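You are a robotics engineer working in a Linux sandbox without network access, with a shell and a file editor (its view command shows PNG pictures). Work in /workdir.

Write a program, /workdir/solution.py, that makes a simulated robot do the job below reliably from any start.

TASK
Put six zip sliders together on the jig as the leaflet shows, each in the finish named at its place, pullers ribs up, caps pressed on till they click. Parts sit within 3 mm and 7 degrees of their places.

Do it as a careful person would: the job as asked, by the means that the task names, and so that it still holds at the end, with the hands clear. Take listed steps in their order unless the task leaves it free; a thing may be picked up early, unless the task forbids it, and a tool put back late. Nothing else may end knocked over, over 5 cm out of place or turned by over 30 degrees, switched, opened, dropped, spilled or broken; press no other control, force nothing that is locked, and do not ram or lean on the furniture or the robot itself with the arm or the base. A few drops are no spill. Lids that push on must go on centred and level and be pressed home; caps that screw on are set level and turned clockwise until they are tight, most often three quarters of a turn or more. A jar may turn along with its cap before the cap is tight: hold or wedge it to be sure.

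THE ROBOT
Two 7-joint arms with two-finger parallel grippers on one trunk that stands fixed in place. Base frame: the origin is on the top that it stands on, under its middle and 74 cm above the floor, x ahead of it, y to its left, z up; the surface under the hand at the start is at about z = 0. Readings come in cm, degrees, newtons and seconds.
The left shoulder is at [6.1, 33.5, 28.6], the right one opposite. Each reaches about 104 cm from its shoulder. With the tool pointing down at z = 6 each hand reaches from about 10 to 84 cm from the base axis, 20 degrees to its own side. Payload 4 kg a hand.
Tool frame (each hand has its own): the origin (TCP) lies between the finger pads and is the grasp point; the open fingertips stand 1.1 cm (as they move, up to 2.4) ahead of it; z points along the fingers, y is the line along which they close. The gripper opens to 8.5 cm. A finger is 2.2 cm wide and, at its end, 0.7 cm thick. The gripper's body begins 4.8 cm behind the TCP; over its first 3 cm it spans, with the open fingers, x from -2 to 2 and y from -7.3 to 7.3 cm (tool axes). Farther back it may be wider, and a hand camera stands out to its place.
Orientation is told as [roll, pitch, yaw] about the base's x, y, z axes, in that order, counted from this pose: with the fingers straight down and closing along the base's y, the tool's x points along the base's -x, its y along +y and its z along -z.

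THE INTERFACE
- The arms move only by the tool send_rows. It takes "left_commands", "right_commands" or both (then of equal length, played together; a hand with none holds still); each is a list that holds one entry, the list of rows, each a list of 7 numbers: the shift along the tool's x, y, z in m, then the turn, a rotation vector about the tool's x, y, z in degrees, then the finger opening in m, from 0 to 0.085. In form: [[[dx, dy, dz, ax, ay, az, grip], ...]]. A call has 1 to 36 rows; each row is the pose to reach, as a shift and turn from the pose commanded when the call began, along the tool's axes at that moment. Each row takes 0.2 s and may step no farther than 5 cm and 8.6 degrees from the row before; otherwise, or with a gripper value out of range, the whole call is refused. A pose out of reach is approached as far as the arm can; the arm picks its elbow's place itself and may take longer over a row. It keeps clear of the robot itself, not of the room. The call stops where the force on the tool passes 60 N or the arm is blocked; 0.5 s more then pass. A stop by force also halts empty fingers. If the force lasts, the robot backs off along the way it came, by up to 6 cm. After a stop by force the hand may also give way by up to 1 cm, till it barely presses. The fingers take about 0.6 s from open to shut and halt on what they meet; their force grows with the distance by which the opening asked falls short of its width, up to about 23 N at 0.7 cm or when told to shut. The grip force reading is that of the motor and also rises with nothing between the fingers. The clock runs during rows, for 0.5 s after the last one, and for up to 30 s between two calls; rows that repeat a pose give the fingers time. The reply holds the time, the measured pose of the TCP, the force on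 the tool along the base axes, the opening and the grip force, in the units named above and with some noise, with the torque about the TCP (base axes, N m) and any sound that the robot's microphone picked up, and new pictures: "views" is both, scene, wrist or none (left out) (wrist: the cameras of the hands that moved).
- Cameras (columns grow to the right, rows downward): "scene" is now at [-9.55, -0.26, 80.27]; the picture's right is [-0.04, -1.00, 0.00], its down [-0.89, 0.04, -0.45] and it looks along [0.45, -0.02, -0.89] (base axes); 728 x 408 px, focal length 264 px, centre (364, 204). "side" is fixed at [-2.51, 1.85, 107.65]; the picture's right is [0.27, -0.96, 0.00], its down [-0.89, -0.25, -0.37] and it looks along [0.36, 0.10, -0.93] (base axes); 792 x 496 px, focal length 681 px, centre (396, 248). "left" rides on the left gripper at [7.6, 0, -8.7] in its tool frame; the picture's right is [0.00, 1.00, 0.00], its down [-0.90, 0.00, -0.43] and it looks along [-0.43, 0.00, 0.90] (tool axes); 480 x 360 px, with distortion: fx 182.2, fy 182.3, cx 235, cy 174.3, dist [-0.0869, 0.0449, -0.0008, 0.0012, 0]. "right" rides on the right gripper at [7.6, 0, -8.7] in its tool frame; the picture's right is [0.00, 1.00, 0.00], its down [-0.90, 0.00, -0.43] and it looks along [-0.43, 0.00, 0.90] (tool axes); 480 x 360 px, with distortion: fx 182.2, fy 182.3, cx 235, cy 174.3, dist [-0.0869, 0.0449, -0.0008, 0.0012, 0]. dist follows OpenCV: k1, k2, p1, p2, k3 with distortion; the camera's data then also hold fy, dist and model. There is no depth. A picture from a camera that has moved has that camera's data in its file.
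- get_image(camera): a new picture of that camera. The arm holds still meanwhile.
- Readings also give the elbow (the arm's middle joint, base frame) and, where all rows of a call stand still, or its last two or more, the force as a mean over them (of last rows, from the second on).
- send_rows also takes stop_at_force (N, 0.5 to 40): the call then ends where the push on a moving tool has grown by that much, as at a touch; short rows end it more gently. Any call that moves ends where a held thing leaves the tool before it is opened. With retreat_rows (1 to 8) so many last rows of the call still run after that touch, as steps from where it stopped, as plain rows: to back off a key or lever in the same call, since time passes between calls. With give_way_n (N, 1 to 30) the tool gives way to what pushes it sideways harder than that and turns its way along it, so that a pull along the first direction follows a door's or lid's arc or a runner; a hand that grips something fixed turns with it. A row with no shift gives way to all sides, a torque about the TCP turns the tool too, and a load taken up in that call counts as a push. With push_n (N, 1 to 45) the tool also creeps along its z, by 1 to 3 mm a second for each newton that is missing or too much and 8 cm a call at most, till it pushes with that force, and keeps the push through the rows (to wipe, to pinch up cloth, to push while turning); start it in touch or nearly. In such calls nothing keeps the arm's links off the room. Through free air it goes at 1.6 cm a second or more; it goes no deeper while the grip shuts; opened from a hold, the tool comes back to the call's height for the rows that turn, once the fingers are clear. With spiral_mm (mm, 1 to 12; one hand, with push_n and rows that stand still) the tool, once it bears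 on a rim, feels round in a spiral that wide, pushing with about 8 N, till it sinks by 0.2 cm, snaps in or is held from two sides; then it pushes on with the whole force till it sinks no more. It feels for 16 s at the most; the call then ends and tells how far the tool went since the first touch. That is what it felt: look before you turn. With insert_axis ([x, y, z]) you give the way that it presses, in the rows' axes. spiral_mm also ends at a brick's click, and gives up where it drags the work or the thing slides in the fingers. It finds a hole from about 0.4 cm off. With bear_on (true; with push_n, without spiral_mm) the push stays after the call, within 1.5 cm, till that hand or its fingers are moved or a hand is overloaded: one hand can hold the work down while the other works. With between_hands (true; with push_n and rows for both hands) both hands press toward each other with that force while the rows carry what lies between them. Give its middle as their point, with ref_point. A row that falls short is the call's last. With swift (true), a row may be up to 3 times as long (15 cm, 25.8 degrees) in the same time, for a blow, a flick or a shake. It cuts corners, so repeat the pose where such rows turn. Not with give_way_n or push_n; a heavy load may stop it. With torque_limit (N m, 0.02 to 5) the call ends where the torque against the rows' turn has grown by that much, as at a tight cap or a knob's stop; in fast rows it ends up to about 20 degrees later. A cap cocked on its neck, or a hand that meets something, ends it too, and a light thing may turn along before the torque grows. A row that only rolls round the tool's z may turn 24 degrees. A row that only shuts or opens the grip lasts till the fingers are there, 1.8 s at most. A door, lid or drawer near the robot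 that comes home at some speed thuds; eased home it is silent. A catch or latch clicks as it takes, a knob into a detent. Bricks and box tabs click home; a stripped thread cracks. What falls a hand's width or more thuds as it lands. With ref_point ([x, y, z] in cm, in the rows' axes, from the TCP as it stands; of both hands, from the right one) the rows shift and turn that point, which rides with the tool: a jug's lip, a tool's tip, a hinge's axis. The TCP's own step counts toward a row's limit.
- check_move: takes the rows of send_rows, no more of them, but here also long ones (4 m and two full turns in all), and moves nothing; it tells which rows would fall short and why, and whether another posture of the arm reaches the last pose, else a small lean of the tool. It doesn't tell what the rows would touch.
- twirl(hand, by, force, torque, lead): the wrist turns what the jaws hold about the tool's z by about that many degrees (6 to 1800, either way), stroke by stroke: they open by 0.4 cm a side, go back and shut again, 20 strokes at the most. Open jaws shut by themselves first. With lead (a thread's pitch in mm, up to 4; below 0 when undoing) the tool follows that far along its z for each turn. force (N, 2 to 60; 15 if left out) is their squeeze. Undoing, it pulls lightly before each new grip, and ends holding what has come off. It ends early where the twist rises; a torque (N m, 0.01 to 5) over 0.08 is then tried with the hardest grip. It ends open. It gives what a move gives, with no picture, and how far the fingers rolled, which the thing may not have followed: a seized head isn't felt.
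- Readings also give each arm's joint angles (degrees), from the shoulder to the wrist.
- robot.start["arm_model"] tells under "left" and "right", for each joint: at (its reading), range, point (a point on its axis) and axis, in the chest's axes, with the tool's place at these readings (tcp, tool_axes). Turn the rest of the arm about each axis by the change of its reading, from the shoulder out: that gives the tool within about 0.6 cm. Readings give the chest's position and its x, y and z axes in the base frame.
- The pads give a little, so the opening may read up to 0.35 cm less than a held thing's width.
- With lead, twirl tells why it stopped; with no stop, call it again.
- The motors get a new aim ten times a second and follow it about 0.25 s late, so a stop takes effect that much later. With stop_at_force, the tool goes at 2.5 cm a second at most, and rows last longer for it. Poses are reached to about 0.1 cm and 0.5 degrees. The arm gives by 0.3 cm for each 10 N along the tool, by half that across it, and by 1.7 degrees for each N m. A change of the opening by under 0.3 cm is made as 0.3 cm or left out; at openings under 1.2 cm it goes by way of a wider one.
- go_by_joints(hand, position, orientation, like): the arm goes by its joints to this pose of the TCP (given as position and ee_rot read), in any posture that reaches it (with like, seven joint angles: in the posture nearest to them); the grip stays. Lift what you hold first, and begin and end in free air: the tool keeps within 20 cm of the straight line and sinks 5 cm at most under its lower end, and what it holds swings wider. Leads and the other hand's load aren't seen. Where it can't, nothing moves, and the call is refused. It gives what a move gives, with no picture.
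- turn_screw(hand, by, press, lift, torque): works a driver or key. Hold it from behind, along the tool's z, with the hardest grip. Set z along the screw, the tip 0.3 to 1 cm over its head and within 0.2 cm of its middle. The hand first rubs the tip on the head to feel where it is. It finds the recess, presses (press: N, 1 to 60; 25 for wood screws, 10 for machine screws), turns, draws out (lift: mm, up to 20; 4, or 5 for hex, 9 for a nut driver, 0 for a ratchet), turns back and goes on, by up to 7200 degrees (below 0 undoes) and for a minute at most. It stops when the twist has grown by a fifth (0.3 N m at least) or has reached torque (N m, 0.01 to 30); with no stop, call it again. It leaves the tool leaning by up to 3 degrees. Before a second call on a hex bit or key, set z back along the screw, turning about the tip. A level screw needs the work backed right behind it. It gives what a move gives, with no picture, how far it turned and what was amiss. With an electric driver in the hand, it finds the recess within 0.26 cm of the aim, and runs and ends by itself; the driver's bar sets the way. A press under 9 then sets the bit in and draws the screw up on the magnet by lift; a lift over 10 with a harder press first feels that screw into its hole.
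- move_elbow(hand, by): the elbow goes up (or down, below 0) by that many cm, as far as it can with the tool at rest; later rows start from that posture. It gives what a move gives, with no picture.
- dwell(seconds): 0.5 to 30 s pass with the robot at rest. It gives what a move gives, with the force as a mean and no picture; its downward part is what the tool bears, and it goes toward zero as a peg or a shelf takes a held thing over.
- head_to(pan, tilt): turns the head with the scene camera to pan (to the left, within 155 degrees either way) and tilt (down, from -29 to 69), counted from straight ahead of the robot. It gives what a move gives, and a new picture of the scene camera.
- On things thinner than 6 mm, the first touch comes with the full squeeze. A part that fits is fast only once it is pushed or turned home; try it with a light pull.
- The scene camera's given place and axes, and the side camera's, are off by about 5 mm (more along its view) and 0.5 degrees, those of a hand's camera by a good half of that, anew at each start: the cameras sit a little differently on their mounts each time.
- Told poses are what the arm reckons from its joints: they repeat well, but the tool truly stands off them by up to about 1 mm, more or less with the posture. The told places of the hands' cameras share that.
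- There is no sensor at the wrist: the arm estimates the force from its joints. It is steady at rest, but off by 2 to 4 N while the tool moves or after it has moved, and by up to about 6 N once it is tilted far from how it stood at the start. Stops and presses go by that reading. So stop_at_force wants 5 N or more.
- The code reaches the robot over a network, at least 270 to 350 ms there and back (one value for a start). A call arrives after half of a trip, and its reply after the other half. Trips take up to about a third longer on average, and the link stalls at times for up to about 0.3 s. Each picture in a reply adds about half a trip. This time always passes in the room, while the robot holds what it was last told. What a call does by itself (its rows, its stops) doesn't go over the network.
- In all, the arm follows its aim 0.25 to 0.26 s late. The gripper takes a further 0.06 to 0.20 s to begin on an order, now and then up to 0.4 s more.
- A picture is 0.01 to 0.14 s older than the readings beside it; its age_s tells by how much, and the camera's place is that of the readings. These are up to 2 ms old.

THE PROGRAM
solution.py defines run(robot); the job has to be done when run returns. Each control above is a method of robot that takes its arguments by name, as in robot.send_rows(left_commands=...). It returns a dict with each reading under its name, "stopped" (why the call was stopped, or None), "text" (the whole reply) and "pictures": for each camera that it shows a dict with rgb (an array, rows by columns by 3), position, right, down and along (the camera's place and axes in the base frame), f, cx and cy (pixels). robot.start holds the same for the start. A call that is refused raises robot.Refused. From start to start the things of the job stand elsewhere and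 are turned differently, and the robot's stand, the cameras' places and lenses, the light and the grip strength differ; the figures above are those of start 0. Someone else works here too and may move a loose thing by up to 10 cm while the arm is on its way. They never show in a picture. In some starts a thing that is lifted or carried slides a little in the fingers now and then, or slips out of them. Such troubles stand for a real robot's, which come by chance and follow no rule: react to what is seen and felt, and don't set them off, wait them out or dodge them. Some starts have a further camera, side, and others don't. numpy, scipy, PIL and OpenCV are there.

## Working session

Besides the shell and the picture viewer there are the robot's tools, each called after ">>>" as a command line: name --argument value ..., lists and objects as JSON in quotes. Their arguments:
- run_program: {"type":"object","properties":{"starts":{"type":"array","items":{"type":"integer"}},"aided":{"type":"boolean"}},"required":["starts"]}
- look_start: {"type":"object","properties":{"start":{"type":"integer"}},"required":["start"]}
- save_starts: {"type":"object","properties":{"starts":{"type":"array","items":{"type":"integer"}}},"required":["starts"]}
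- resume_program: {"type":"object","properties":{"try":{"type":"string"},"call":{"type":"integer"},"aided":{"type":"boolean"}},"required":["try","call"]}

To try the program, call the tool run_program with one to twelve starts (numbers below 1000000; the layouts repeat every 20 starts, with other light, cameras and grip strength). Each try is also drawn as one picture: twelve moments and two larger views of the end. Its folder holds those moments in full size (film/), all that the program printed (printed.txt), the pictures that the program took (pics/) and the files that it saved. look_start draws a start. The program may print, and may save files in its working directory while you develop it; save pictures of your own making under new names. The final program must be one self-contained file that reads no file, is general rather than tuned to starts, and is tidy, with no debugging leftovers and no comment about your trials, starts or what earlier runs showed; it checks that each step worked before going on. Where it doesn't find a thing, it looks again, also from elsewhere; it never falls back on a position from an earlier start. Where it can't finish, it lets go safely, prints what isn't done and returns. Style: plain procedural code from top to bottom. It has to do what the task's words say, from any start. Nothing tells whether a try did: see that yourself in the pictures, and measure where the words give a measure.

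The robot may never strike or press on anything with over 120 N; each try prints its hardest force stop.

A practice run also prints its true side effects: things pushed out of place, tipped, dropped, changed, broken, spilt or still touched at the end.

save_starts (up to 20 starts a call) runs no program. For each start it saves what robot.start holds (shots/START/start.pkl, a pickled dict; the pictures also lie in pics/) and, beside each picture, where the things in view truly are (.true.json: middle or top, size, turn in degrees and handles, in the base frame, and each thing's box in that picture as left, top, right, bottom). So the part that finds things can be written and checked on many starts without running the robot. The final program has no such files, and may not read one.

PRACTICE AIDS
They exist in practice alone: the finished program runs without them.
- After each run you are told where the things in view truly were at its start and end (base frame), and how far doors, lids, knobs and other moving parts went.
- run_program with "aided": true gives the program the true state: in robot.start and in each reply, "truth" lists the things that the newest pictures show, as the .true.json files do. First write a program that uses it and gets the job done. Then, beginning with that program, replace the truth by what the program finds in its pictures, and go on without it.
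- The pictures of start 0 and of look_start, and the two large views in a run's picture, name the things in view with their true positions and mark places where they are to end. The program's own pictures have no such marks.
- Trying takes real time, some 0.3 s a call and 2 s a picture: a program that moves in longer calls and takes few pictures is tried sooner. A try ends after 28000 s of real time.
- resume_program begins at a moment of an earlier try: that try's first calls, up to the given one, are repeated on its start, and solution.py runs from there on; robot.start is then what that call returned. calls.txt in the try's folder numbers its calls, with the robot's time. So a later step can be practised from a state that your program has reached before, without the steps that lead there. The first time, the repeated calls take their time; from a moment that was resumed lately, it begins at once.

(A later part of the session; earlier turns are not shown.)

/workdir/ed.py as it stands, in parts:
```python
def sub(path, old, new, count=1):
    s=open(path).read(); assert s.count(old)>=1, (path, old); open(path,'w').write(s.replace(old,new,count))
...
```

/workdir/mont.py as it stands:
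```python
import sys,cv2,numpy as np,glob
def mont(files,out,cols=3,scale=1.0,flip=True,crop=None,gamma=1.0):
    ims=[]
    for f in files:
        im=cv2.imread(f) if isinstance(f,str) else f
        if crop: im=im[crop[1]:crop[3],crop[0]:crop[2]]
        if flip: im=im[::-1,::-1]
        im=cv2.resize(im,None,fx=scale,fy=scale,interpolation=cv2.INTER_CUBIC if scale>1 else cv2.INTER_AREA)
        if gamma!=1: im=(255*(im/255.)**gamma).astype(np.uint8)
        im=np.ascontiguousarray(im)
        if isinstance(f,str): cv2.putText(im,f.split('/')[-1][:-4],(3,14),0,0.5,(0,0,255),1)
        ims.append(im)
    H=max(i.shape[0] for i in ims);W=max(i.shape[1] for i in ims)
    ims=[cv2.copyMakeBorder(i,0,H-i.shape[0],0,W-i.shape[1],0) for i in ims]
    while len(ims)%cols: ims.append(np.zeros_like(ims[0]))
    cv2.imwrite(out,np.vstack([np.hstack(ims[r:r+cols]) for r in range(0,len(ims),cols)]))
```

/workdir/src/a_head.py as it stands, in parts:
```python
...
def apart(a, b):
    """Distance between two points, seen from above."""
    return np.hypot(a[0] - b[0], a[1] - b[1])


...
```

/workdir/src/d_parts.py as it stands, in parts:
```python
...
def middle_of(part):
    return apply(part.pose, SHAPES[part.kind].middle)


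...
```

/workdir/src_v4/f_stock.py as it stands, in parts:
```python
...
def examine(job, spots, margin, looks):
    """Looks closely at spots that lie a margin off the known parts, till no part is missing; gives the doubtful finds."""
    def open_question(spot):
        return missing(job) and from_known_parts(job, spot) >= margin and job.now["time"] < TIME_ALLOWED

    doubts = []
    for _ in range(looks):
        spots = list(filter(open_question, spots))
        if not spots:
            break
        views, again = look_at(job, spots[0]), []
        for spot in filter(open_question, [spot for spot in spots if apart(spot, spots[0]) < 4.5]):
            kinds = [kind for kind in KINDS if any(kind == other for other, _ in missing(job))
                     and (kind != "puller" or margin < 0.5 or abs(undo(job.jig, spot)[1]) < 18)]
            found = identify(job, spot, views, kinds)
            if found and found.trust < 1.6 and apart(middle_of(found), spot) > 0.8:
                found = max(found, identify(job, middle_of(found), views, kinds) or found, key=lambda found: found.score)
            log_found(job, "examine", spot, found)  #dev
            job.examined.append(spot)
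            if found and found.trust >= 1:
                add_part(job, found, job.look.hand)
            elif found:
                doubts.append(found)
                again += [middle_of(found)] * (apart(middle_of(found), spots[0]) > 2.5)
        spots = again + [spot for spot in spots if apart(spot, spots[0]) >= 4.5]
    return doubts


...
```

```bash
cd /workdir; cat src/h_work.py src/z_run.py; cat devlog.py stress.py build.py
```

```text
# ---------------------------------------------------------------- taking, carrying and setting down

CARRY_GAP, CARRY_HEIGHT = 1.1, 3.15
TRIES_IN_A_ROW, MOST_TRIES = 8, 40
PECKS = ((0, 0), (0.2, 0), (-0.2, 0), (0, 0.15), (0, -0.15), (0.42, 0), (-0.42, 0))


def holds(job, plan):
    return plan.least < width(job, plan.hand) < plan.width + 0.35


def held_pose(job, hand):
    return tool_pose(job, hand) @ np.linalg.inv(job.held.grip)


def lower(job, hand, goal, force=10):
    """Brings a hand the last stretch to a pose, with a halt on the way that corrects its aim."""
    return (move(job, hand, [goal @ frame((0, 0, -0.9))], hold=1, stop_at_force=force)
            and move(job, hand, [goal], hold=1, step=0.5, stop_at_force=force))


def let_go(job, hand, opening):
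    """Opens the fingers and draws them away."""
    if job.held is not None:
        job.held.pose = held_pose(job, hand)
    move(job, hand, opening=opening, hold=3, touching=True)
    job.held = None
    move(job, hand, [job.aim[hand] @ frame((0, 0, -2.5))], step=1.0)


def take(job, part, plan):
    """Shuts a hand on a part, after a last look at it; gives False if it doesn't hold it."""
    hand, shape, middle, job.fresh = plan.hand, SHAPES[part.kind], middle_of(part), None
    view = photograph(job, hand, plan.pose @ frame((0, 0, -3.5)), plan.opening)
    check = fit(shape, part.pose, [view], (0.3, 0.3, 0.02, 0.001, 0.001, 5), cover(job, middle, part))
    moved = np.abs(apply(check.pose, shape.points) - apply(part.pose, shape.points)).max()
    print("  check", round(moved, 2), np.round(check.shares, 2))  #dev
    if (moved > 0.3 or check.shares[0] < 0.37) and not part.confirmed:
        part.confirmed = look_again(job, part, hand) and apart(middle_of(part), middle) < 0.3
        return False
    part.confirmed = False
    if lower(job, hand, plan.pose):
        if plan.pinch:
            move(job, hand, [shifted(plan.pose, z=-0.45)], step=0.2, touching=True)
        move(job, hand, opening=0.0, hold=4, touching=True)
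        x, _, z = undo(plan.pose, tool_pose(job, hand)[:3, 3])
        part.grip = plan.grip @ frame((x, 0, z))
        log_state(job, hand, "shut", part)  #dev
        if holds(job, plan):
            job.held = part
            return True
    part.failures, part.misses = part.failures + 1, part.misses + 1
    job.failed_grips.append(plan.pose)
    let_go(job, hand, plan.opening)
    look_again(job, part, hand)
    return False


def ways_across(job, start, end):
    """Lists of stops between two points: first those that keep off the holders and are short."""
    (_, first, _), (_, last, _) = undo(job.jig, [start, end])
    stops = [(LANE_X, last), (LANE_X, first), (RACK_X, last)] + [(x, y) for x in (LANE_X, 9.0) for y in (-19.5, 19.5)]
    stops = [apply(job.jig, (x, y, start[2] - PLATE_TOP)) for x, y in stops]

    def cost(way):
        corners = [start, *way, (end[0], end[1], start[2])]
        x, y, _ = undo(job.jig, np.vstack([along_line(np.array(a), np.array(b), 0.5) for a, b in zip(corners, corners[1:])])).T
        return len(x) + 10 * ((x > -4.6) & (x < 8) & (np.abs(y) < 17)).sum()

    return sorted((way for count in range(4) for way in permutations(stops, count)), key=cost)


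def skim(job, plan, goal):
    """Poses that take the held part to above a goal, low and over level ground, where a slip does least harm."""
    hand, part, at = plan.hand, job.held, job.aim[plan.hand]
    middle = undo(part.grip, SHAPES[part.kind].middle)
    start, end = apply(at, middle), apply(goal, middle)
    points = np.vstack([undo(part.grip, SHAPES[part.kind].points[::3]), finger_points(plan.width + 0.35, plan.width)])
    height = np.maximum(cv2.dilate(obstacles(job, part)[1], np.ones((5, 5))) + CARRY_GAP, CARRY_HEIGHT)
    need = min(0.8, *room(job, hand, np.array([at, goal]))) - 0.3
    for way in ways_across(job, start, end)[:25]:
        for turning_leg in np.argsort(-np.linalg.norm(np.diff([start, *way, end], axis=0), axis=1)):
            axes = [(at if leg < turning_leg else goal)[:3, :3] for leg in range(len(way))]
            poses = np.array([at] + path(job, hand, [frame(stop - turned @ middle, turned) for stop, turned in zip(way, axes)] + [goal], 1.8))
            poses[:, 2, 3] = ndimage.maximum_filter1d(poses[:, 2, 3] - headroom(job, height, poses, points), 5)
            if room(job, hand, poses).min() > need:
                return [poses[0], *poses, poses[-1]]
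    return route(job, hand, goal)[:-1]


def still_held(job, plan, way=()):
    """Whether the hand still holds its part; if not, the part is looked for, a little way back along the hand's path."""
    part, at = job.held, tool_pose(job, plan.hand)
    if holds(job, plan):
        return True
    if len(way):
        at = way[max(np.argmin([np.linalg.norm(pose - at) for pose in way]) - 2, 0)]
    let_go(job, plan.hand, plan.opening)
    lose(job, part, apply(at, undo(part.grip, SHAPES[part.kind].middle)))
    return False


def put_down(job, plan, pose):
    """Lowers the held part the last stretch to a pose of the hand, lets go and looks at how it lies."""
    part = job.held
    move(job, plan.hand, [pose], hold=1, step=0.5, stop_at_force=8)
    log_state(job, plan.hand, "put down", part)  #dev
    let_go(job, plan.hand, plan.width + 1.0)
    part.regrip = False
    look_again(job, part, plan.hand)


def carry(job, plan, goal):
    """Carries the held part to a pose of the hand; gives False if it was lost on the way, or had to be put back."""
    hand, way = plan.hand, []
    arrived = move(job, hand, [shifted(job.aim[hand], z=0.8)], step=0.4, touching=True, stop_at_force=14)
    if arrived and holds(job, plan):
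        way = skim(job, plan, goal) + [goal]
        arrived = move(job, hand, way, hold=1)
        if not arrived and holds(job, plan):
            travel(job, hand, shifted(plan.pose, z=0.9))
    if not still_held(job, plan, way):
        return False
    if not arrived:
        job.held.failures += 1
        job.failed_grips.append(plan.pose)
        put_down(job, plan, plan.pose)
    return arrived


# ---------------------------------------------------------------- assembling

def off_seat(place, part):
    """How far a part is from its seat: along the holder, across it, upward, and in degrees."""
    seat = seat_of(place, part.kind)
    ends = np.array([(0.0, 0, 0)] if part.kind == "cap" else [(-1.5, 0, 0), (1.5, 0, 0)])
    x, y, z = np.abs(undo(seat, apply(part.pose, SHAPES[part.kind].middle + ends)) - SHAPES[part.kind].middle - ends).max(0)
    turned = angle_between(part.pose[:3, 0], seat[:3, 0])
    return np.array([x, y, z, max(min(turned, 180 - turned) if part.kind == "cap" else turned, angle_between(part.pose[:3, 2], seat[:3, 2]))])


def sits_well(place, part, leeway=0.0):
    """Whether a body or a puller lies at its seat, truly enough for the next part to go on."""
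    limits = np.array((0.17, 0.17, 0.1, 4) if part.kind == "body" else (0.15, 0.14, 0.28, 4.2))
    return (off_seat(place, part) < limits + min(leeway + 0.03 * part.failures, 0.11)).all()


def seat_part(job, place, part):
    part.seated, place.parts[part.kind] = True, part
    note_supports(job)


def unseat_part(job, place, kind):
    part = place.parts.pop(kind)
    part.seated, part.failures = False, part.failures + 1
    note_supports(job)


def measure_place(job, place):
    """Measures a holder and the parts on it in the latest views; a part that has left its seat counts as loose again."""
    views, offset = job.look.views, float(np.clip(place.y, HOLDER_YS[-2], HOLDER_YS[1]))
    found = fit(HOLDERS, job.jig @ frame((0, offset, 0)), views, (0.3, 0.3, 0.001, 0.001, 0.001, 0.001), cover(job, place.holder[:3, 3]))
    place.holder, place.hand = found.pose @ frame((0, place.y - offset, 0)), job.look.hand
    print("  holder", np.round(undo(job.jig, place.holder[:3, 3]) - (0, place.y, 0), 2), np.round(found.shares, 2))  #dev
    well = True
    for kind, part in list(place.parts.items()):
        if well:
            found = fit_at_seat(job, place, kind, views, part)
            part.pose = found.pose
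            well = np.mean(found.shares) > 0.3 and sits_well(place, part, 0.05)
        if not well:
            unseat_part(job, place, kind)
    return well


def slide_body(job, part, plan, place):
    """Slides the held body along the plate onto its holder's tongue, up to the stop."""
    hand, way = plan.hand, place.holder[:3, 0]
    home = seat_of(place, "body") @ part.grip
    home[2, 3] = job.aim[hand][2, 3] - 0.08
    left = (home[:3, 3] - job.aim[hand][:3, 3]) @ way
    move(job, hand, [shifted(home, *(-way * left))], hold=1, step=0.4, touching=True)
    log_state(job, hand, "lined up", part)  #dev
    move(job, hand, [shifted(home, *(way * 0.22))], hold=2, step=0.4, touching=True, stop_at_force=16)
    short = (home[:3, 3] - tool_pose(job, hand)[:3, 3]) @ way
    log_state(job, hand, "slid short %.2f" % short, part)  #dev
    back = left - short if short > 0.5 else 0.0
    move(job, hand, [shifted(tool_pose(job, hand), *(-way * back))], hold=1, step=0.4, touching=True)
    let_go(job, hand, 3.0)
    return True


def lay_puller(job, part, plan, place):
    """Lays the held puller with its crossbar between the body's lugs and its tail in the holder's cradle."""
    hand, seat = plan.hand, seat_of(place, "puller")
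    if not carry(job, plan, shifted(seat, z=1.3) @ part.grip):
        return False
    goal = shifted(seat @ part.grip, z=0.04)
    move(job, hand, [shifted(goal, z=0.7)], hold=1, step=0.5)
    if not still_held(job, plan):
        return False
    move(job, hand, [goal], hold=1, step=0.3, touching=True, stop_at_force=8)
    log_state(job, hand, "laid", part)  #dev
    let_go(job, hand, 2.8)
    return True


def set_cap(job, part, plan, place):
    """Sets the held cap over the body's lugs, feeling about till it sinks over them; else stands it before the holder."""
    hand, seat = plan.hand, seat_of(place, "cap")
    before = seat @ frame((LANE_X - SEAT["cap"][0], 0, 0)) @ part.grip
    if not carry(job, plan, shifted(before, z=0.3)):
        return False
    move(job, hand, [shifted(before, z=1.0), shifted(seat @ part.grip, z=1.0)], step=1.0)
    for x, y in PECKS:
        goal = seat @ frame((x, y, 0)) @ part.grip
        move(job, hand, [shifted(goal, z=0.75)], hold=1)
        if not still_held(job, plan):
            return False
        move(job, hand, [shifted(goal, z=0.7)], hold=1)
        move(job, hand, [shifted(goal, z=0.05)], hold=2, step=0.2, touching=True)
        log_state(job, hand, "set %s %.2f" % ((x, y), tool_pose(job, hand)[2, 3] - goal[2, 3]), part)  #dev
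        if tool_pose(job, hand)[2, 3] - goal[2, 3] < 0.475:
            move(job, hand, [shifted(tool_pose(job, hand), z=0.03)], touching=True)
            let_go(job, hand, 2.2)
            return True
        move(job, hand, [shifted(goal, z=1.0)], touching=True)
    cap_failed(job, part, place)
    move(job, hand, [shifted(before, z=1.0), shifted(before, z=-0.2)], step=1.0)
    if still_held(job, plan):
        put_down(job, plan, shifted(before, z=0.04 - SEAT["cap"][2]))
    return False


def cap_failed(job, part, place):
    """Has the place measured anew; after every second failure its puller, which may be in the way, is laid anew too."""
    part.failures, place.hand, place.cap_failures = part.failures + 1, None, place.cap_failures + 1
    if place.cap_failures % 2 == 0:
        place.parts["puller"].regrip = True
        unseat_part(job, place, "puller")


def press_cap(job, part, place, hand):
    """Presses a cap that stands at its seat with the shut fingertips, ever harder, till it clicks and is down."""
    tops = np.array([seat_of(place, "cap") @ hand_at((0, 0, 0.83 + tip_depth(0.0)), yaw) for yaw in (0, 180)])
    near = tops[:, :3, 0] @ job.aim[hand][:3, 0] > 0
    top = tops[np.argmin(strain(job, hand, tops) - 50 * near)]
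    if apart(job.aim[hand][:3, 3], top[:3, 3]) > 1.5:
        travel(job, hand, shifted(top, z=2.5))
    move(job, hand, [shifted(top, z=1.5)], opening=0.0, hold=4)
    clicks = job.clicks
    for depth in (0.3, 0.7, 0.95, 1.2, 1.5):
        moved = move(job, hand, [shifted(top, z=-depth)], hold=2, step=0.3, touching=True)
        height = tool_pose(job, hand)[2, 3] - top[2, 3]
        log_state(job, hand, "press %.2f: %.2f" % (depth, height), None)  #dev
        if (job.clicks > clicks and height < 0.05) or not moved or not -0.2 < height < 0.47:
            break
    move(job, hand, [shifted(top, z=2.5)], step=1.0)
    if abs(height) < 0.2 and (job.clicks > clicks or (depth == 1.5 and height < 0.08)):
        part.pose = seat_of(place, "cap")
        seat_part(job, place, part)
        return
    views = look_at(job, place.holder[:3, 3] + (-1, 0, 0), hand)
    found = identify(job, middle_of(part), views, ["cap"], part)
    log_found(job, "unpressed", middle_of(part), found)  #dev
    felt = height > -0.1
    if found or felt:
        update(job, part, found or fit_at_seat(job, place, "cap", views, part))
    part.regrip, part.confirmed = True, felt
    cap_failed(job, part, place)
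    if not (found or felt):
        lose(job, part, middle_of(part))


def fit_on(job, part, plan, place):
    """Takes a part, fits it at its place and checks the outcome."""
    hand = plan.hand
    if part.kind != "body" and place.hand != hand:
        look_at(job, seat_of(place, "body")[:3, 3], hand)
    if (part.kind == "body" or place.hand != hand) and not measure_place(job, place):
        return
    if not take(job, part, plan) or not {"body": slide_body, "puller": lay_puller, "cap": set_cap}[part.kind](job, part, plan, place):
        return
    if part.kind == "cap":
        press_cap(job, part, place, hand)
        return
    views = look_at(job, place.holder[:3, 3] + (-1, 0, 0), hand)
    found = fit_at_seat(job, place, part.kind, views, part)
    part.pose, part.flat, part.hand = found.pose, found.flat, hand
    if np.mean(found.shares) > 0.36 and measure_place(job, place) and sits_well(place, part):
        seat_part(job, place, part)
        return
    part.failures, place.hand = part.failures + 1, None
    part.regrip = part.failures % 2 == 0
    look_again(job, part, hand, views)


def on_the_plate(job, part):
    x, y, _ = undo(job.jig, middle_of(part))
    return PLATE[0] < x < PLATE[1] + 1 and abs(y) < PLATE[3]


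def in_the_way(place, kind, part):
    """Whether a loose part lies where the hand and its load pass to fit a part of this kind."""
    x, y, _ = undo(place.holder, apply(part.pose, SHAPES[part.kind].points)).T
    return ((x > (-7.8 if kind == "body" else -3.4)) & (x < 4) & (np.abs(y) < (1.2 if kind == "cap" else 2.2))).any()


def work_on(job, place, kind):
    """Does the next thing that it takes to get a part of the right finish onto its place."""
    loose = [part for part in job.parts if not part.seated]
    plans = [(plan_grip(job, part, place), part) for part in loose if part.kind == kind and part.finish == place.finish]
    if not plans:
        take_stock(job, survey(job))
        place.tries[kind] += 5
        return
    plan, part = min(plans, key=lambda pair: (pair[0].cost if pair[0] else 200) + 4 * pair[1].failures - 30 * on_the_plate(job, pair[1])
                     + apart(middle_of(pair[1]), place.holder[:3, 3]) / 8)
    blockers = [other for other in loose if other is not part and other.misses < 5 and in_the_way(place, kind, other)]
    if blockers:
        part, farthest = blockers[0], max(job.places, key=lambda other: abs(other.y - place.y))
        plan = plan_grip(job, part, farthest, may_fit=False)
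    log_plan(job, part, plan, place)  #dev
    may_stay = not blockers and not part.regrip and job.fresh is part
    if may_stay and kind != "cap" and sits_well(place, part):
        seat_part(job, place, part)
    elif may_stay and kind == "cap" and (off_seat(place, part) < (0.2, 0.2, 0.7, 20)).all():
        press_cap(job, part, place, part.hand)
    elif place.tries[kind] == 1 and (plan is None or plan.cost > 20):
        place.tries[kind] += TRIES_IN_A_ROW
    elif part.misses > 2 and part.trust < 1.15 and not part.confirmed:
        job.false.append(middle_of(part))
        lose(job, part, middle_of(part))
    elif plan is None:
        part.failures, part.misses, place.tries[kind] = part.failures + 1, part.misses + 1, place.tries[kind] + 3
        look_again(job, part)
    elif plan.stop is not None:
        if take(job, part, plan) and carry(job, plan, shifted(plan.stop, z=0.9)):
            put_down(job, plan, plan.stop)
    elif kind == "body" and (job.fresh is not part or part.hand != plan.hand):
        look_again(job, part, plan.hand)
    else:
        fit_on(job, part, plan, place)


# ---------------------------------------------------------------- the job

def begin(robot):
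    job = SimpleNamespace(robot=robot, now=robot.start, jig=None, board=None, leaflet=None, held=None, fresh=None, look=None,
                          parts=[], places=[], false=[], examined=[], failed_grips=[], rounds=0, clicks=0,
                          aim={}, opening={}, shoulder={}, roll_sign={}, mount={}, lens={})
    for hand in HANDS:
        arm = robot.start["arm_model"][hand]
        job.aim[hand], job.opening[hand] = tool_pose(job, hand), 8.5
        job.shoulder[hand] = np.add(arm["point"][1], robot.start["chest position"])
        job.roll_sign[hand] = -np.sign(np.dot(arm["axis"][6], arm["tool_axes"][2]))
    return job


def get_bearings(job):
    """Calibrates the hands' cameras, finds the jig and reads its labels; gives the views taken, or None."""
    for hand in HANDS:
        move(job, hand, [shifted(job.aim[hand], z=3)])
        park(job, hand)
    views = []
    for hand in HANDS:
        shots = []
        for pose in survey_poses(job, hand):
            travel(job, hand, pose, hold=3)
            move(job, hand, views="wrist")
            log_picture(job, hand)  #dev
            shots.append((job.now["pictures"][hand], tool_pose(job, hand)))
        job.mount[hand] = find_mount([picture for picture, _ in shots[:4]])
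        job.lens[hand] = make_view(shots[0][0], np.eye(4), job.mount[hand], 8.5)
        views += [make_view(picture, tool, job.mount[hand], 8.5) for picture, tool in shots]
    job.jig = find_jig(views)
    if job.jig is None:
        views += survey(job)
        job.jig = find_jig(views)
    if job.jig is None:
        return None
    job.board, job.leaflet = job.jig, find_leaflet(job.jig, views)
    note_supports(job)
    for ys in (HOLDER_YS[:3], HOLDER_YS[3:]):
        hand = HANDS[int(apply(job.jig, (0, ys[1], 0))[1] > 0)]
        close = [photograph(job, hand, job.jig @ hand_at((-9, ys[1] + y, 8), 180)) for y in (2.5, -2.5)]
        job.places += [SimpleNamespace(y=y, holder=job.jig @ frame((0, y, 0)), finish=read_label(job.jig, close, y), parts={},
                                       tries=dict.fromkeys(KINDS, 0), cap_failures=0, hand=None) for y in ys]
    return views


def assemble(job):
    views = get_bearings(job)
    if views is None:
        return
    take_stock(job, views)
    log_stock(job)  #dev
    steps = [(places, kind) for places in (job.places[:1], job.places[1:]) for kind in KINDS]
    while job.now["time"] < TIME_ALLOWED:
        todo = [(number, place, kind) for number, (places, kind) in enumerate(steps) for place in places
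                if len(place.parts) == KINDS.index(kind) and place.tries[kind] < MOST_TRIES]
        if not todo:
            return
        _, place, kind = min(todo, key=lambda step: (step[0], step[1].tries[step[2]] // TRIES_IN_A_ROW))
        place.tries[kind] += 1
        work_on(job, place, kind)


def withdraw(job):
    """Puts down whatever is still held, and takes both hands clear."""
    for hand in HANDS:
        if job.held is not None and job.opening[hand] == 0 and width(job, hand) > 0.2:
            move(job, hand, [shifted(job.aim[hand], z=-held_pose(job, hand)[2, 3])], step=0.5, stop_at_force=6)
            let_go(job, hand, width(job, hand) + 1.0)
    for hand in HANDS:
        park(job, hand)


def run(robot):
    job = begin(robot)
    try:
        assemble(job)
    except robot.Refused as refusal:
        print("Stopped, as a call was refused:", refusal)
    finally:  #dev
        log_dump(job)  #dev
    withdraw(job)
    if not job.places:
        print("Not done: the jig wasn't found.")
    for number, place in enumerate(job.places, 1):
        for kind in KINDS:
            if kind not in place.parts:
                print(f"Not done: the {place.finish} {kind} at place {number} from the left.")


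import pickle, time
LOG, STATES, ARM = [], [], []
def _r(v, n=2): return np.round(np.asarray(v, float), n).tolist()
def _truth(job, kind, p):
    T = [t for t in job.now.get("truth") or [] if kind in t["name"] and apart(t["centre"], p) < 3]
    if not T: return ""
    t = min(T, key=lambda t: apart(t["centre"], p))
    return "T[%s %s y%d t%d]" % (t["name"][0], _r(np.subtract(t["centre"], p)), wrap(t["yaw"] + 90), t["tilt"])
def _pose(kind, pose): return "%s y%.0f t%.0f" % (_r(apply(pose, SHAPES[kind].middle)), heading(pose[:, 0]), angle_between(pose[:3, 2], (0, 0, 1)))
def log_call(job, hand, aim):
    job.calls = getattr(job, "calls", 0) + 1
    t = job.now["text"]
    if job.now["stopped"] or "out of reach" in t or "leant" in t:
        print("  !! call", job.calls, hand, job.now[hand + "_position"], "aim", _r(aim[:3, 3], 1), str(job.now["stopped"])[:70], [l[:120] for l in t.split("\n") if "out of reach" in l or "leant" in l])
    elif "heard" in t or "snap" in t:
        print("  !! call", job.calls, [l[:120] for l in t.split("\n") if "heard" in l or "snap" in l])
    ARM.append((job.calls, hand, tool_pose(job, hand), job.now[hand + "_joint angles"], job.now[hand + "_elbow"], getattr(job, "rows", None))); job.rows = None
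def log_picture(job, hand):
    LOG.append({})
    with open("log.pkl", "ab" if len(LOG) > 1 else "wb") as f:
        pickle.dump(dict(tag="c%d" % job.calls, hand=hand, tool=tool_pose(job, hand), width=width(job, hand), cam=job.now["pictures"][hand], truth=job.now.get("truth")), f)
def log_found(job, tag, spot, f):
    print(" ", tag, "p%d" % (len(LOG) - 1), _r(spot[:2], 1), f and "%s %s %s %s s%.1f tr%.1f %s %s %s" % (f.finish, f.kind, _pose(f.kind, f.pose), "flat" if f.flat else "LEAN", f.score, f.trust, _r(f.shares), _r(f.colour, 1), _truth(job, f.kind, apply(f.pose, SHAPES[f.kind].middle))))
def log_state(job, hand, tag, part):
    r = job.now
    print("  " + tag, "c%d" % job.calls, r[hand + "_position"], "F", r[hand + "_contact_force"], "w", width(job, hand), "SNAP" if "snap" in r["text"] else "")
def log_seat(job, place, f):
    rel = np.linalg.inv(seat_of(place, f.kind)) @ f.pose
    print("  seat p%d" % (len(LOG) - 1), f.kind, _r(rel[:3, 3]), _r(Rotation.from_matrix(rel[:3, :3]).as_rotvec(degrees=True), 1), "s%.1f" % f.score, _r(f.shares), _truth(job, f.kind, apply(f.pose, SHAPES[f.kind].middle)))
def log_hand(job, hand, part, pose, f):
    rel = np.linalg.inv(pose) @ f.pose
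    LOG[-1]["held"] = (part.kind, pose)
    print("  in hand p%d" % (len(LOG) - 1), _r(rel[:3, 3]), _r(Rotation.from_matrix(rel[:3, :3]).as_rotvec(degrees=True), 1), "s%.1f" % f.score, _r(f.shares), _truth(job, part.kind, apply(pose, SHAPES[part.kind].middle)))
def log_plan(job, part, plan, place):
    job.mark = job.calls
    STATES.append((job.calls, pickle.dumps({k: v for k, v in vars(job).items() if k not in ("robot", "now", "look", "lens", "rest", "ground", "fresh")})))
    print("PLAN t%d c%d" % (job.now["time"], job.calls), [p is place for p in job.places].index(True), part.finish, part.kind, _pose(part.kind, part.pose), plan and "%s w%.1f o%.1f cost %.1f lean %.0f %s" % (plan.hand, plan.width, plan.opening, plan.cost, angle_between(plan.pose[:3, 2], (0, 0, -1)),
          "FIT" if plan.stop is None else "stop " + _pose(part.kind, plan.stop @ np.linalg.inv(plan.grip))))
def log_stock(job):
    print("jig", _r(job.jig[:3, 3]), "leaflet", _r(undo(job.jig, job.leaflet[:3, 3]), 1), [p.finish[0] for p in job.places], "t", job.now["time"], "missing", missing(job), len(job.parts))
def log_dump(job):
    print("END t", job.now["time"], "calls", job.calls, "pictures", len(LOG), "cpu %.0f" % time.process_time(), "MB", __import__("resource").getrusage(0).ru_maxrss // 1000)
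    pickle.dump(dict(tag="job", jig=job.jig, mount=job.mount, shoulder=job.shoulder, states=STATES, arm=ARM, model=job.robot.start.get("arm_model")), open("log.pkl", "ab"))


_rng = np.random.default_rng()
_skim, _move = skim, move
DROP = []
def skim(job, plan, goal):
    way = _skim(job, plan, goal)
    if _rng.random() < {"body": 0.2, "puller": 0.45, "cap": 0.3}[job.held.kind] and len(way) > 6 and getattr(job.held, "dropped", 0) < 2:
        job.held.dropped = getattr(job.held, "dropped", 0) + 1
        DROP.append(plan)
    return way
def move(job, hand, goals=(), *a, **k):
    if not DROP:
        return _move(job, hand, goals, *a, **k)
    plan = DROP.pop()
    i = int(_rng.integers(2, len(goals) - 3))
    up = _rng.uniform(0, 1.2)
    _move(job, hand, [shifted(g, z=up) for g in goals[:i]])
    print("  STRESS drop", job.held.finish, job.held.kind, _pose(job.held.kind, held_pose(job, hand)))
    _move(job, hand, [shifted(g, z=up) for g in goals[i:i + 3]], opening=plan.width + 1.3)
    _move(job, hand, [shifted(job.aim[hand], z=1.5)])
    _move(job, hand, opening=0.0, hold=3)
    return False
import glob,sys
s=''.join(open(f).read() for f in sorted(glob.glob('/workdir/src/*.py')))
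if 'final' in sys.argv: s=''.join(l for l in s.splitlines(True) if not l.rstrip().endswith('#dev'))
else:
    s+=open('/workdir/devlog.py').read()
    for f in sys.argv[1:]: s+=open(f).read()
open('/workdir/solution.py','w').write(s); compile(s,'solution.py','exec'); print(len(s.splitlines()),'lines')
```

```bash
cd /workdir; cat ed.py; python - <<'E'
from ed import *
sub(F,'''                again += [middle_of(found)] * (apart(middle_of(found), spots[0]) > 2.5)
''','''                if apart(middle_of(found), spots[0]) > 2.5:
                    again.append(middle_of(found))
''')
E
grep -n '\] \* ' src/*.py; python build.py; cat dv.py t24.py
```

```text
def sub(path, old, new, count=1):
    s=open(path).read(); assert s.count(old)>=1, (path, old); open(path,'w').write(s.replace(old,new,count))
def cut(path, start, end=None):
    s=open(path).read(); i=s.index(start); j=s.index(end,i) if end else len(s); return s[i:j]
def swap(path, start, end, new): sub(path, cut(path,start,end), new)
A,B,C,D,E,F,G,H,Z=['/workdir/src/'+f+'.py' for f in 'a_head b_see c_find d_parts e_move f_stock g_plan h_work z_run'.split()]
src/a_head.py:134:        tangents += [(b - a) / len(line)] * real.sum()
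src/b_see.py:62:    toward = unit(eye - points[free])[:, None] * np.geomspace(0.12, 4.0, 22)[:, None]
src/b_see.py:70:    normals = ways[:, ::-1] * (1, -1)
src/b_see.py:81:    spots = pixels[:, None] + offsets[:, None] * normals[:, None]
src/b_see.py:82:    aside = normals[:, None, ::-1] * (2, -2)
src/c_find.py:43:    corners = cv2.boxPoints(cv2.minAreaRect(max(outlines, key=cv2.contourArea)))[:, ::-1] * 0.2 + points[0, 0, :2]
src/d_parts.py:132:        ground = job.rest.take((rows * 1400 + columns)[:, None] + reach[:, 0] * 1400 + reach[:, 1], mode="clip")
src/e_move.py:63:    felt = job.roll_sign[hand] * (joints[4] + joints[6])
src/e_move.py:89:    poses += poses[-1:] * hold
src/f_stock.py:61:    spots.sort(key=lambda spot: -spot[0] * 0.3 ** sum(apart(spot[1], other) < 1 for other in job.examined))
1723 lines
"""dev helpers on top of the src pieces"""
import os,glob,pickle,time,sys
os.environ['OMP_NUM_THREADS']='1';os.environ['OPENBLAS_NUM_THREADS']='1'
for _f in sorted(glob.glob('/workdir/src/[a-y]_*.py')): exec(compile(open(_f).read(),_f,'exec'))
from mont import mont
cv2.setNumThreads(1)
RUNS=sorted(glob.glob('/workdir/runs/007_*'))+sorted(glob.glob('/workdir/runs/016_*'))
def log(r):
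    f=open(r+'/log.pkl','rb'); L=[]
    while f.peek(1): L.append(pickle.load(f))
    return L[0] if isinstance(L[0],list) else L
NOMINAL=frame(CAMERA_AT,CAMERA_AXES)
def overlay(view,items,centre=None,half=(42,42),s=4,text='',hides=None,gamma=.75):
    if centre is None: centre=apply(items[0][1],items[0][0].middle)
    u=np.clip(project(view,centre).round().astype(int),half,np.array([480,360])-half); o=u-half
    im=view.rgb[o[1]:u[1]+half[1],o[0]:u[0]+half[0],::-1]
    im=cv2.resize(np.ascontiguousarray(im),None,fx=s,fy=s,interpolation=cv2.INTER_CUBIC); im=(255*(im/255.)**gamma).astype(np.uint8)
    for shape,pose in items:
        g=in_sight(shape,pose,view,hides or nothing)
        for i,ol in zip(g.seen,g.outline):
            a,b=[((project(view,apply(pose,shape.points[i]+k*shape.tangents[i]))-o+.5)*s-.5)*16 for k in(-.25,.25)]
            cv2.line(im,tuple(a.astype(int).tolist()),tuple(b.astype(int).tolist()),(255,0,255) if ol else (255,255,0),1,cv2.LINE_AA,4)
    im=np.ascontiguousarray(im[::-1,::-1])
    for k,t in enumerate(text.split('\n')): cv2.putText(im,t,(2,12+13*k),0,0.42,(0,0,255),1,cv2.LINE_AA)
    return im
def show(ims,cols,out='/workdir/v/a.png'): mont(ims,out,cols=cols,flip=False)
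np.set_printoptions(precision=2,suppress=True,linewidth=200)
exec(open('/workdir/devlog.py').read())
SH={'left':np.array([6.1,33.5,28.6]),'right':np.array([6.1,-33.5,28.6])}
def fake_job(jig):
    job=SimpleNamespace(jig=jig,board=jig,leaflet=jig,failed_grips=[],examined=[],rounds=0,clicks=0,parts=[],false=[],held=None,shoulder=SH,now={'time':0},calls=0)
    job.places=[SimpleNamespace(y=y,holder=jig@frame((0,y,0)),finish=f,parts={},hand=None) for y,f in zip(HOLDER_YS,'gold black silver black silver gold'.split())]
    note_supports(job); return job
def load_state(run,i=None,call=None):
    L=log(run); S=L[-1]['states']
    c,s=S[i] if i is not None else [x for x in S if x[0]==call][-1]
    job=SimpleNamespace(**pickle.loads(s)); job.fresh=job.look=None; job.board=getattr(job,"board",job.jig); job.leaflet=getattr(job,"leaflet",job.board); job.failed_grips=getattr(job,"failed_grips",[]); note_supports(job)
    job.now={'time':0,'left_joint angles':[0]*7,'right_joint angles':[0]*7}
    e=next(e for e in L if 'cam' in e)
    job.lens={h:make_view(e['cam'],np.eye(4),job.mount[h],8.5) for h in HANDS}
    return job,L
rr=_r
from dv import *
def views_of(run,idx):
    L=log(run); J=L[-1]
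    return [make_view(L[i]['cam'],L[i]['tool'],J['mount'][L[i]['hand']],L[i]['width']) for i in idx]
if __name__=='__main__':
    ims=[]
    for run,idx,c in [('runs/024_start46',[53,54,55],(33.1,-26.5,1.3)),('runs/024_start41',[53,54,55],(29.5,-24.1,1.3)),('runs/024_start48',[141,142,143],(28.2,6.9,3.2))]:
        for v in views_of(run,idx): ims.append(overlay(v,[],centre=np.array(c),half=(60,45),s=4))
    show(ims,3)
```

```bash
cd /workdir; ls runs | tail -12; grep -E "^PLAN|STRESS|lost|!!|END|Not done|JIG" runs/026_start85/printed.txt | grep -v snap | cut -c1-190
```

```text
025_start78
025_start79
026_start60
026_start73
026_start74
026_start81
026_start84
026_start85
026_start89
026_start92
026_start96
026_start98
  !! call 22 right [31.02, -38.97, 10.98] aim [31.0, -39.0, 11.0] None ['right hand out of reach, approached as far as the arm can: row 1']
PLAN t281 c96 0 gold body [18.82, 29.17, 1.68] y-72 t0 right w1.7 o3.3 cost 8.9 lean 0 stop [22.15, 22.54, 2.74] y-0 t0
PLAN t322 c110 0 gold body [22.07, 22.56, 2.69] y-1 t0 right w1.7 o3.3 cost 0.7 lean 0 FIT
PLAN t352 c122 0 gold puller [39.48, 16.15, 1.92] y-3 t0 left w1.7 o3.3 cost 6.4 lean 15 FIT
  STRESS drop gold puller [39.46, 16.09, 3.89] y-3 t0
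lost gold puller [39.1, 17.8, 3.5]
PLAN t409 c144 0 gold puller [39.27, 16.86, 1.9] y-2 t0 left w1.7 o3.3 cost 6.3 lean 15 FIT
PLAN t441 c157 0 gold cap [32.62, -14.47, 1.3] y39 t0 right w0.9 o2.5 cost 0.4 lean 0 FIT
  STRESS drop gold cap [22.01, -7.44, 4.2] y35 t0
lost gold cap [22.1, -5.7, 3.6]
PLAN t499 c179 0 gold cap [22.13, -5.97, 2.29] y33 t0 right w0.9 o2.5 cost 0.3 lean 0 FIT
  !! call 185 right [22.15, 17.08, 5.86] aim [22.1, 22.4, 5.9] stopped in row 16 (right hand): the held thing left the tool; the comm []
lost gold cap [22.1, 13.5, 3.6]
PLAN t542 c194 0 gold cap [22.09, 11.73, 2.29] y11 t0 right w0.9 o2.5 cost 1.5 lean 0 FIT
PLAN t605 c229 1 black body [36.99, 31.05, 1.66] y-2 t0 left w1.7 o3.3 cost 10.8 lean 0 stop [22.15, 14.14, 2.74] y-0 t0
  STRESS drop black body [25.19, -10.92, 3.86] y-1 t0
lost black body [23.8, -11.0, 4.0]
PLAN t660 c249 1 black body [24.81, -11.17, 1.69] y-18 t0 right w1.7 o2.8 cost 7.6 lean 0 stop [22.15, 16.94, 2.74] y-0 t0
  !! call 255 right [23.64, -11.56, 6.17] aim [23.7, 16.9, 5.4] stopped in row 5 (right hand): the held thing left the tool; the comma []
lost black body [24.8, -11.2, 4.0]
PLAN t692 c263 1 black body [25.22, -11.37, 1.67] y-21 t0 right w1.7 o2.4 cost 9.4 lean 0 stop [22.15, 16.94, 2.74] y-0 t0
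PLAN t723 c276 1 black body [22.03, 16.93, 2.67] y1 t0 right w1.7 o3.3 cost 0.7 lean 0 FIT
PLAN t753 c288 2 silver body [42.45, 38.28, 1.66] y93 t0 left w1.7 o3.3 cost 7.0 lean 0 stop [22.15, 11.34, 2.74] y-0 t0
PLAN t796 c303 2 silver body [22.15, 11.28, 2.66] y0 t0 left w1.7 o3.3 cost 0.2 lean 0 FIT
PLAN t824 c315 3 black body [26.76, 46.92, 0.78] y91 t0 left w1.7 o3.3 cost 8.0 lean 0 stop [22.15, 5.74, 2.74] y-0 t0
  !! call 321 left [28.58, 44.86, 6.57] aim [37.2, 15.4, 6.5] stopped in row 5 (left hand): the held thing left the tool; the comman []
  STRESS drop black body [28.61, 43.38, 4.8] y91 t0
lost black body [36.4, 4.0, 4.0]
  !! call 341 right [31.04, -39.0, 11.03] aim [31.0, -39.0, 11.0] None ['right hand out of reach, approached as far as the arm can: row 1']
PLAN t940 c348 3 black body [30.22, 48.96, 1.05] y70 t90 left w3.4 o5.0 cost 22.6 lean 31 stop [22.14, -2.66, 3.1] y-0 t36
PLAN t979 c362 3 black body [22.21, -2.25, 2.68] y-0 t0 left w1.7 o3.3 cost 6.7 lean 0 stop [22.15, 5.74, 2.74] y-0 t0
PLAN t1008 c374 3 black body [22.1, 5.77, 2.66] y-0 t0 left w1.7 o3.3 cost 0.3 lean 0 FIT
PLAN t1035 c386 4 silver body [18.92, 43.08, 0.78] y17 t0 left w3.4 o5.0 cost 24.3 lean 30 stop [22.14, 0.14, 2.74] y-60 t0
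PLAN t1035 c386 5 gold body [34.37, 45.52, 0.79] y137 t0 left w1.7 o3.3 cost 7.9 lean 0 stop [22.14, -5.46, 2.74] y-0 t0
PLAN t1078 c401 5 gold body [22.11, -5.42, 2.68] y-0 t0 left w1.7 o3.3 cost 0.5 lean 0 FIT
PLAN t1108 c413 4 silver body [18.92, 43.08, 0.78] y17 t0 left w3.4 o5.0 cost 24.3 lean 30 stop [22.14, 0.14, 2.74] y-60 t0
PLAN t1155 c430 4 silver body [22.06, 0.15, 2.67] y-60 t0 left w1.7 o2.8 cost 7.2 lean 0 stop [22.14, 0.14, 2.74] y-0 t0
  STRESS drop silver body [22.02, 0.2, 5.09] y-54 t0
lost silver body [21.9, 0.2, 4.3]
PLAN t1202 c449 4 silver body [22.05, 0.01, 2.69] y-47 t0 right w3.4 o5.0 cost 11.2 lean 0 stop [22.14, 0.14, 3.08] y-0 t0
PLAN t1230 c461 4 silver body [22.16, 0.17, 2.68] y0 t0 right w1.7 o3.3 cost 0.4 lean 0 FIT
PLAN t1258 c473 1 black puller [39.48, 11.18, 1.9] y1 t0 left w1.7 o3.3 cost 6.5 lean 15 FIT
  STRESS drop black puller [39.58, 12.61, 3.87] y1 t0
lost black puller [39.6, 15.5, 3.4]
PLAN t1310 c494 1 black puller [39.55, 13.0, 1.93] y2 t0 left w1.7 o3.3 cost 6.5 lean 15 FIT
PLAN t1342 c507 2 silver puller [39.5, 21.61, 1.89] y2 t0 left w1.7 o3.3 cost 6.5 lean 15 FIT
PLAN t1373 c520 3 black puller [39.5, -4.56, 1.88] y-2 t0 left w1.7 o3.3 cost 6.6 lean 15 FIT
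PLAN t1404 c533 4 silver puller [39.53, 0.89, 1.89] y3 t0 left w1.7 o3.3 cost 6.6 lean 15 FIT
  STRESS drop silver puller [39.54, 0.9, 3.64] y3 t0
lost silver puller [38.0, 0.8, 4.7]
PLAN t1450 c553 4 silver puller [38.85, 0.95, 1.88] y3 t0 left w1.7 o3.3 cost 7.9 lean 15 FIT
  STRESS drop silver puller [33.82, 0.6, 5.75] y1 t0
lost silver puller [32.0, 0.4, 4.7]
PLAN t1495 c572 4 silver puller [33.7, 1.37, 2.24] y14 t28 right w1.7 o3.3 cost 14.5 lean 28 FIT
  STRESS drop silver puller [32.9, 1.04, 6.58] y11 t23
lost silver puller [32.0, 0.9, 5.3]
PLAN t1545 c593 4 silver puller [34.08, -1.05, 1.02] y80 t0 left w6.0 o7.6 cost 21.0 lean 0 stop [39.64, -4.47, 1.98] y-0 t0
  STRESS drop silver puller [34.97, -1.63, 3.93] y66 t0
lost silver puller [35.5, -1.9, 3.3]
PLAN t1594 c613 4 silver puller [34.93, -1.7, 1.04] y65 t0 right w1.7 o2.8 cost 15.9 lean 0 FIT
  STRESS drop silver puller [30.72, -0.51, 5.87] y22 t0
lost silver puller [30.0, -0.3, 4.7]
PLAN t1635 c631 4 silver puller [33.19, -0.71, 2.25] y-53 t27 right w1.7 o3.3 cost 16.6 lean 43 FIT
  STRESS drop silver puller [30.65, -0.32, 5.11] y-22 t12
lost silver puller [30.2, -0.2, 5.0]
PLAN t1680 c649 4 silver puller [30.45, 0.09, 3.09] y-1 t0 right w1.7 o3.3 cost 23.4 lean 0 stop [39.64, -4.47, 1.98] y-0 t0
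  !! call 655 right [28.53, 0.11, 5.05] aim [28.5, 0.1, 5.8] stopped in row 2 (right hand): the force on the tool changed by as muc []
  !! call 656 right [28.52, 0.12, 5.05] aim [28.5, 0.1, 5.5] stopped in row 2 (right hand): the force on the tool changed by as muc []
PLAN t1707 c661 4 silver puller [30.47, 0.13, 3.11] y-1 t0 right w1.7 o3.3 cost 26.7 lean 0 stop [39.65, 21.53, 1.98] y-0 t0
  !! call 668 right [28.58, 0.14, 5.15] aim [28.6, 0.2, 5.8] stopped in row 2 (right hand): the force on the tool changed by as muc []
  !! call 669 right [28.58, 0.14, 5.15] aim [28.6, 0.2, 5.5] stopped in row 2 (right hand): the force on the tool changed by as muc []
PLAN t1740 c674 5 gold puller [39.44, 5.86, 1.91] y-2 t0 left w1.7 o3.3 cost 6.6 lean 15 FIT
  STRESS drop gold puller [33.99, -9.09, 5.79] y-0 t0
lost gold puller [32.7, -8.2, 4.9]
PLAN t1791 c693 5 gold puller [32.65, -8.79, 1.79] y5 t22 right w1.7 o2.8 cost 12.4 lean 34 FIT
PLAN t1830 c709 4 silver puller [30.45, 0.1, 3.11] y-1 t0 right w1.7 o3.3 cost 29.4 lean 0 stop [39.64, -4.47, 1.98] y-0 t0
  !! call 715 right [28.55, 0.08, 5.16] aim [28.6, 0.1, 5.9] stopped in row 2 (right hand): the force on the tool changed by as muc []
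PLAN t1856 c721 4 silver puller [30.43, 0.16, 3.1] y-1 t0 right w1.7 o3.3 cost 32.7 lean 0 stop [39.65, 21.53, 1.98] y-0 t0
  !! call 728 right [28.47, 0.15, 5.14] aim [28.5, 0.2, 5.8] stopped in row 2 (right hand): the force on the tool changed by as muc []
  !! call 729 right [28.49, 0.16, 5.14] aim [28.5, 0.2, 5.5] stopped in row 2 (right hand): the force on the tool changed by as muc []
PLAN t1888 c734 4 silver puller [30.4, 0.12, 3.11] y-0 t0 right w3.5 o5.1 cost 21.4 lean 20 stop [39.64, -4.47, 2.3] y-1 t12
  !! call 739 right [31.03, 0.3, 4.77] aim [30.9, 0.4, 5.6] stopped in row 2 (right hand): the force on the tool changed by as muc []
PLAN t1914 c745 4 silver puller [30.33, 0.12, 3.12] y3 t0 right w3.8 o5.3 cost 19.6 lean 17 stop [39.65, 21.53, 2.44] y4 t17
PLAN t1938 c754 4 silver puller [28.43, 0.15, 3.31] y-179 t16 right w1.7 o3.3 cost 22.4 lean 15 FIT
PLAN t1967 c763 4 silver puller [28.15, 0.71, 3.18] y-17 t14 right w1.7 o3.3 cost 7.2 lean 18 FIT
PLAN t2001 c776 4 silver puller [28.57, 0.18, 3.11] y1 t0 right w1.7 o3.3 cost 20.4 lean 0 stop [39.64, -4.47, 1.98] y-0 t0
  !! call 782 right [26.68, 0.16, 5.16] aim [26.7, 0.2, 5.8] stopped in row 2 (right hand): the force on the tool changed by as muc []
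  !! call 783 right [26.63, 0.13, 5.17] aim [26.7, 0.2, 5.5] stopped in row 2 (right hand): the force on the tool changed by as muc []
PLAN t2029 c788 4 silver puller [28.54, 0.18, 3.1] y0 t0 right w1.8 o3.4 cost 21.0 lean 20 stop [39.64, -4.47, 2.52] y0 t20
  STRESS drop silver puller [31.62, -1.15, 5.5] y1 t6
lost silver puller [33.3, -1.8, 5.4]
PLAN t2070 c805 4 silver puller [32.43, -2.19, 1.88] y11 t18 right w6.0 o7.6 cost 22.7 lean 7 stop [39.65, 21.53, 1.98] y-0 t0
PLAN t2098 c816 4 silver puller [32.74, -2.2, 1.88] y8 t14 right w1.7 o3.3 cost 20.7 lean 14 stop [39.64, -4.47, 1.98] y-0 t0
  STRESS drop silver puller [34.45, -2.7, 4.7] y6 t11
lost silver puller [36.1, -3.3, 4.2]
PLAN t2150 c836 4 silver body [24.53, 0.05, 2.7] y5 t0 right w1.7 o3.3 cost 6.8 lean 0 FIT
PLAN t2160 c839 4 silver body [24.61, 0.09, 2.7] y3 t0 right w1.7 o3.3 cost 6.7 lean 0 FIT
PLAN t2192 c851 4 silver puller [35.38, -2.81, 1.45] y9 t9 right w1.7 o3.3 cost 1.9 lean 6 FIT
  STRESS drop silver puller [35.36, -2.76, 5.43] y9 t9
lost silver puller [34.0, -2.1, 5.0]
PLAN t2231 c868 4 silver puller [34.02, -0.65, 1.58] y47 t12 right w1.7 o2.4 cost 10.0 lean 25 FIT
  !! call 874 right [33.37, -0.22, 7.64] aim [31.6, -0.0, 7.8] stopped in row 5 (right hand): the held thing left the tool; the comma []
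  STRESS drop silver puller [32.77, -0.48, 5.2] y35 t8
lost silver puller [30.5, -0.1, 4.8]
PLAN t2272 c885 4 silver puller [32.83, -1.03, 1.92] y64 t15 right w2.8 o4.3 cost 24.5 lean 0 stop [39.65, 21.53, 2.51] y4 t15
PLAN t2287 c889 4 silver puller [32.76, -1.05, 1.72] y64 t23 right w2.8 o4.3 cost 25.3 lean 0 stop [39.65, 21.53, 2.65] y4 t23
PLAN t2310 c898 4 silver puller [33.36, -1.2, 1.01] y95 t0 left w6.0 o7.6 cost 24.1 lean 0 stop [39.64, -4.47, 1.98] y-0 t0
PLAN t2340 c910 4 silver puller [33.56, -3.59, 1.0] y95 t0 left w6.0 o7.6 cost 20.1 lean 0 stop [39.64, -4.47, 1.98] y-0 t0
  !! call 915 left [34.33, -3.57, 3.49] aim [34.2, -3.5, 2.4] stopped in row 5 (left hand): the held thing left the tool; the comman []
lost silver puller [33.6, -3.6, 1.0]
PLAN t2389 c928 4 silver puller [34.0, -7.79, 1.02] y95 t0 left w6.0 o7.6 cost 20.8 lean 0 stop [39.64, -4.47, 1.98] y-0 t0
  !! call 936 left [39.57, -4.75, 4.73] aim [39.6, -4.8, 4.8] stopped in row 21 (left hand): the held thing left the tool; the comma []
lost silver puller [39.6, -4.4, 3.3]
PLAN t2431 c944 4 silver puller [39.61, -4.58, 1.86] y2 t0 left w1.7 o3.3 cost 6.8 lean 15 FIT
PLAN t2472 c960 1 black cap [26.94, -15.46, 1.3] y143 t0 right w0.9 o2.5 cost 1.4 lean 0 FIT
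PLAN t2567 c1008 1 black cap [22.21, 16.99, 2.3] y-180 t0 right w0.9 o2.5 cost 1.6 lean 0 FIT
PLAN t2618 c1030 2 silver cap [29.52, -20.27, 1.3] y-2 t0 right w0.9 o2.5 cost 0.6 lean 0 FIT
  STRESS drop silver cap [27.36, -17.59, 3.86] y-2 t0
lost silver cap [26.4, -16.3, 3.6]
  !! call 1046 right [26.68, -5.86, 14.93] aim [26.7, -5.8, 15.0] None ['right hand out of reach, approached as far as the arm can: row 1']
PLAN t2670 c1051 2 silver cap [26.98, -17.05, 1.3] y-2 t0 right w0.9 o2.5 cost 0.9 lean 0 FIT
END t 2723.9 calls 1081 pictures 417 cpu 148 MB 404
Not done: the black cap at place 4 from the left.
Not done: the silver cap at place 5 from the left.
Not done: the gold cap at place 6 from the left.
```

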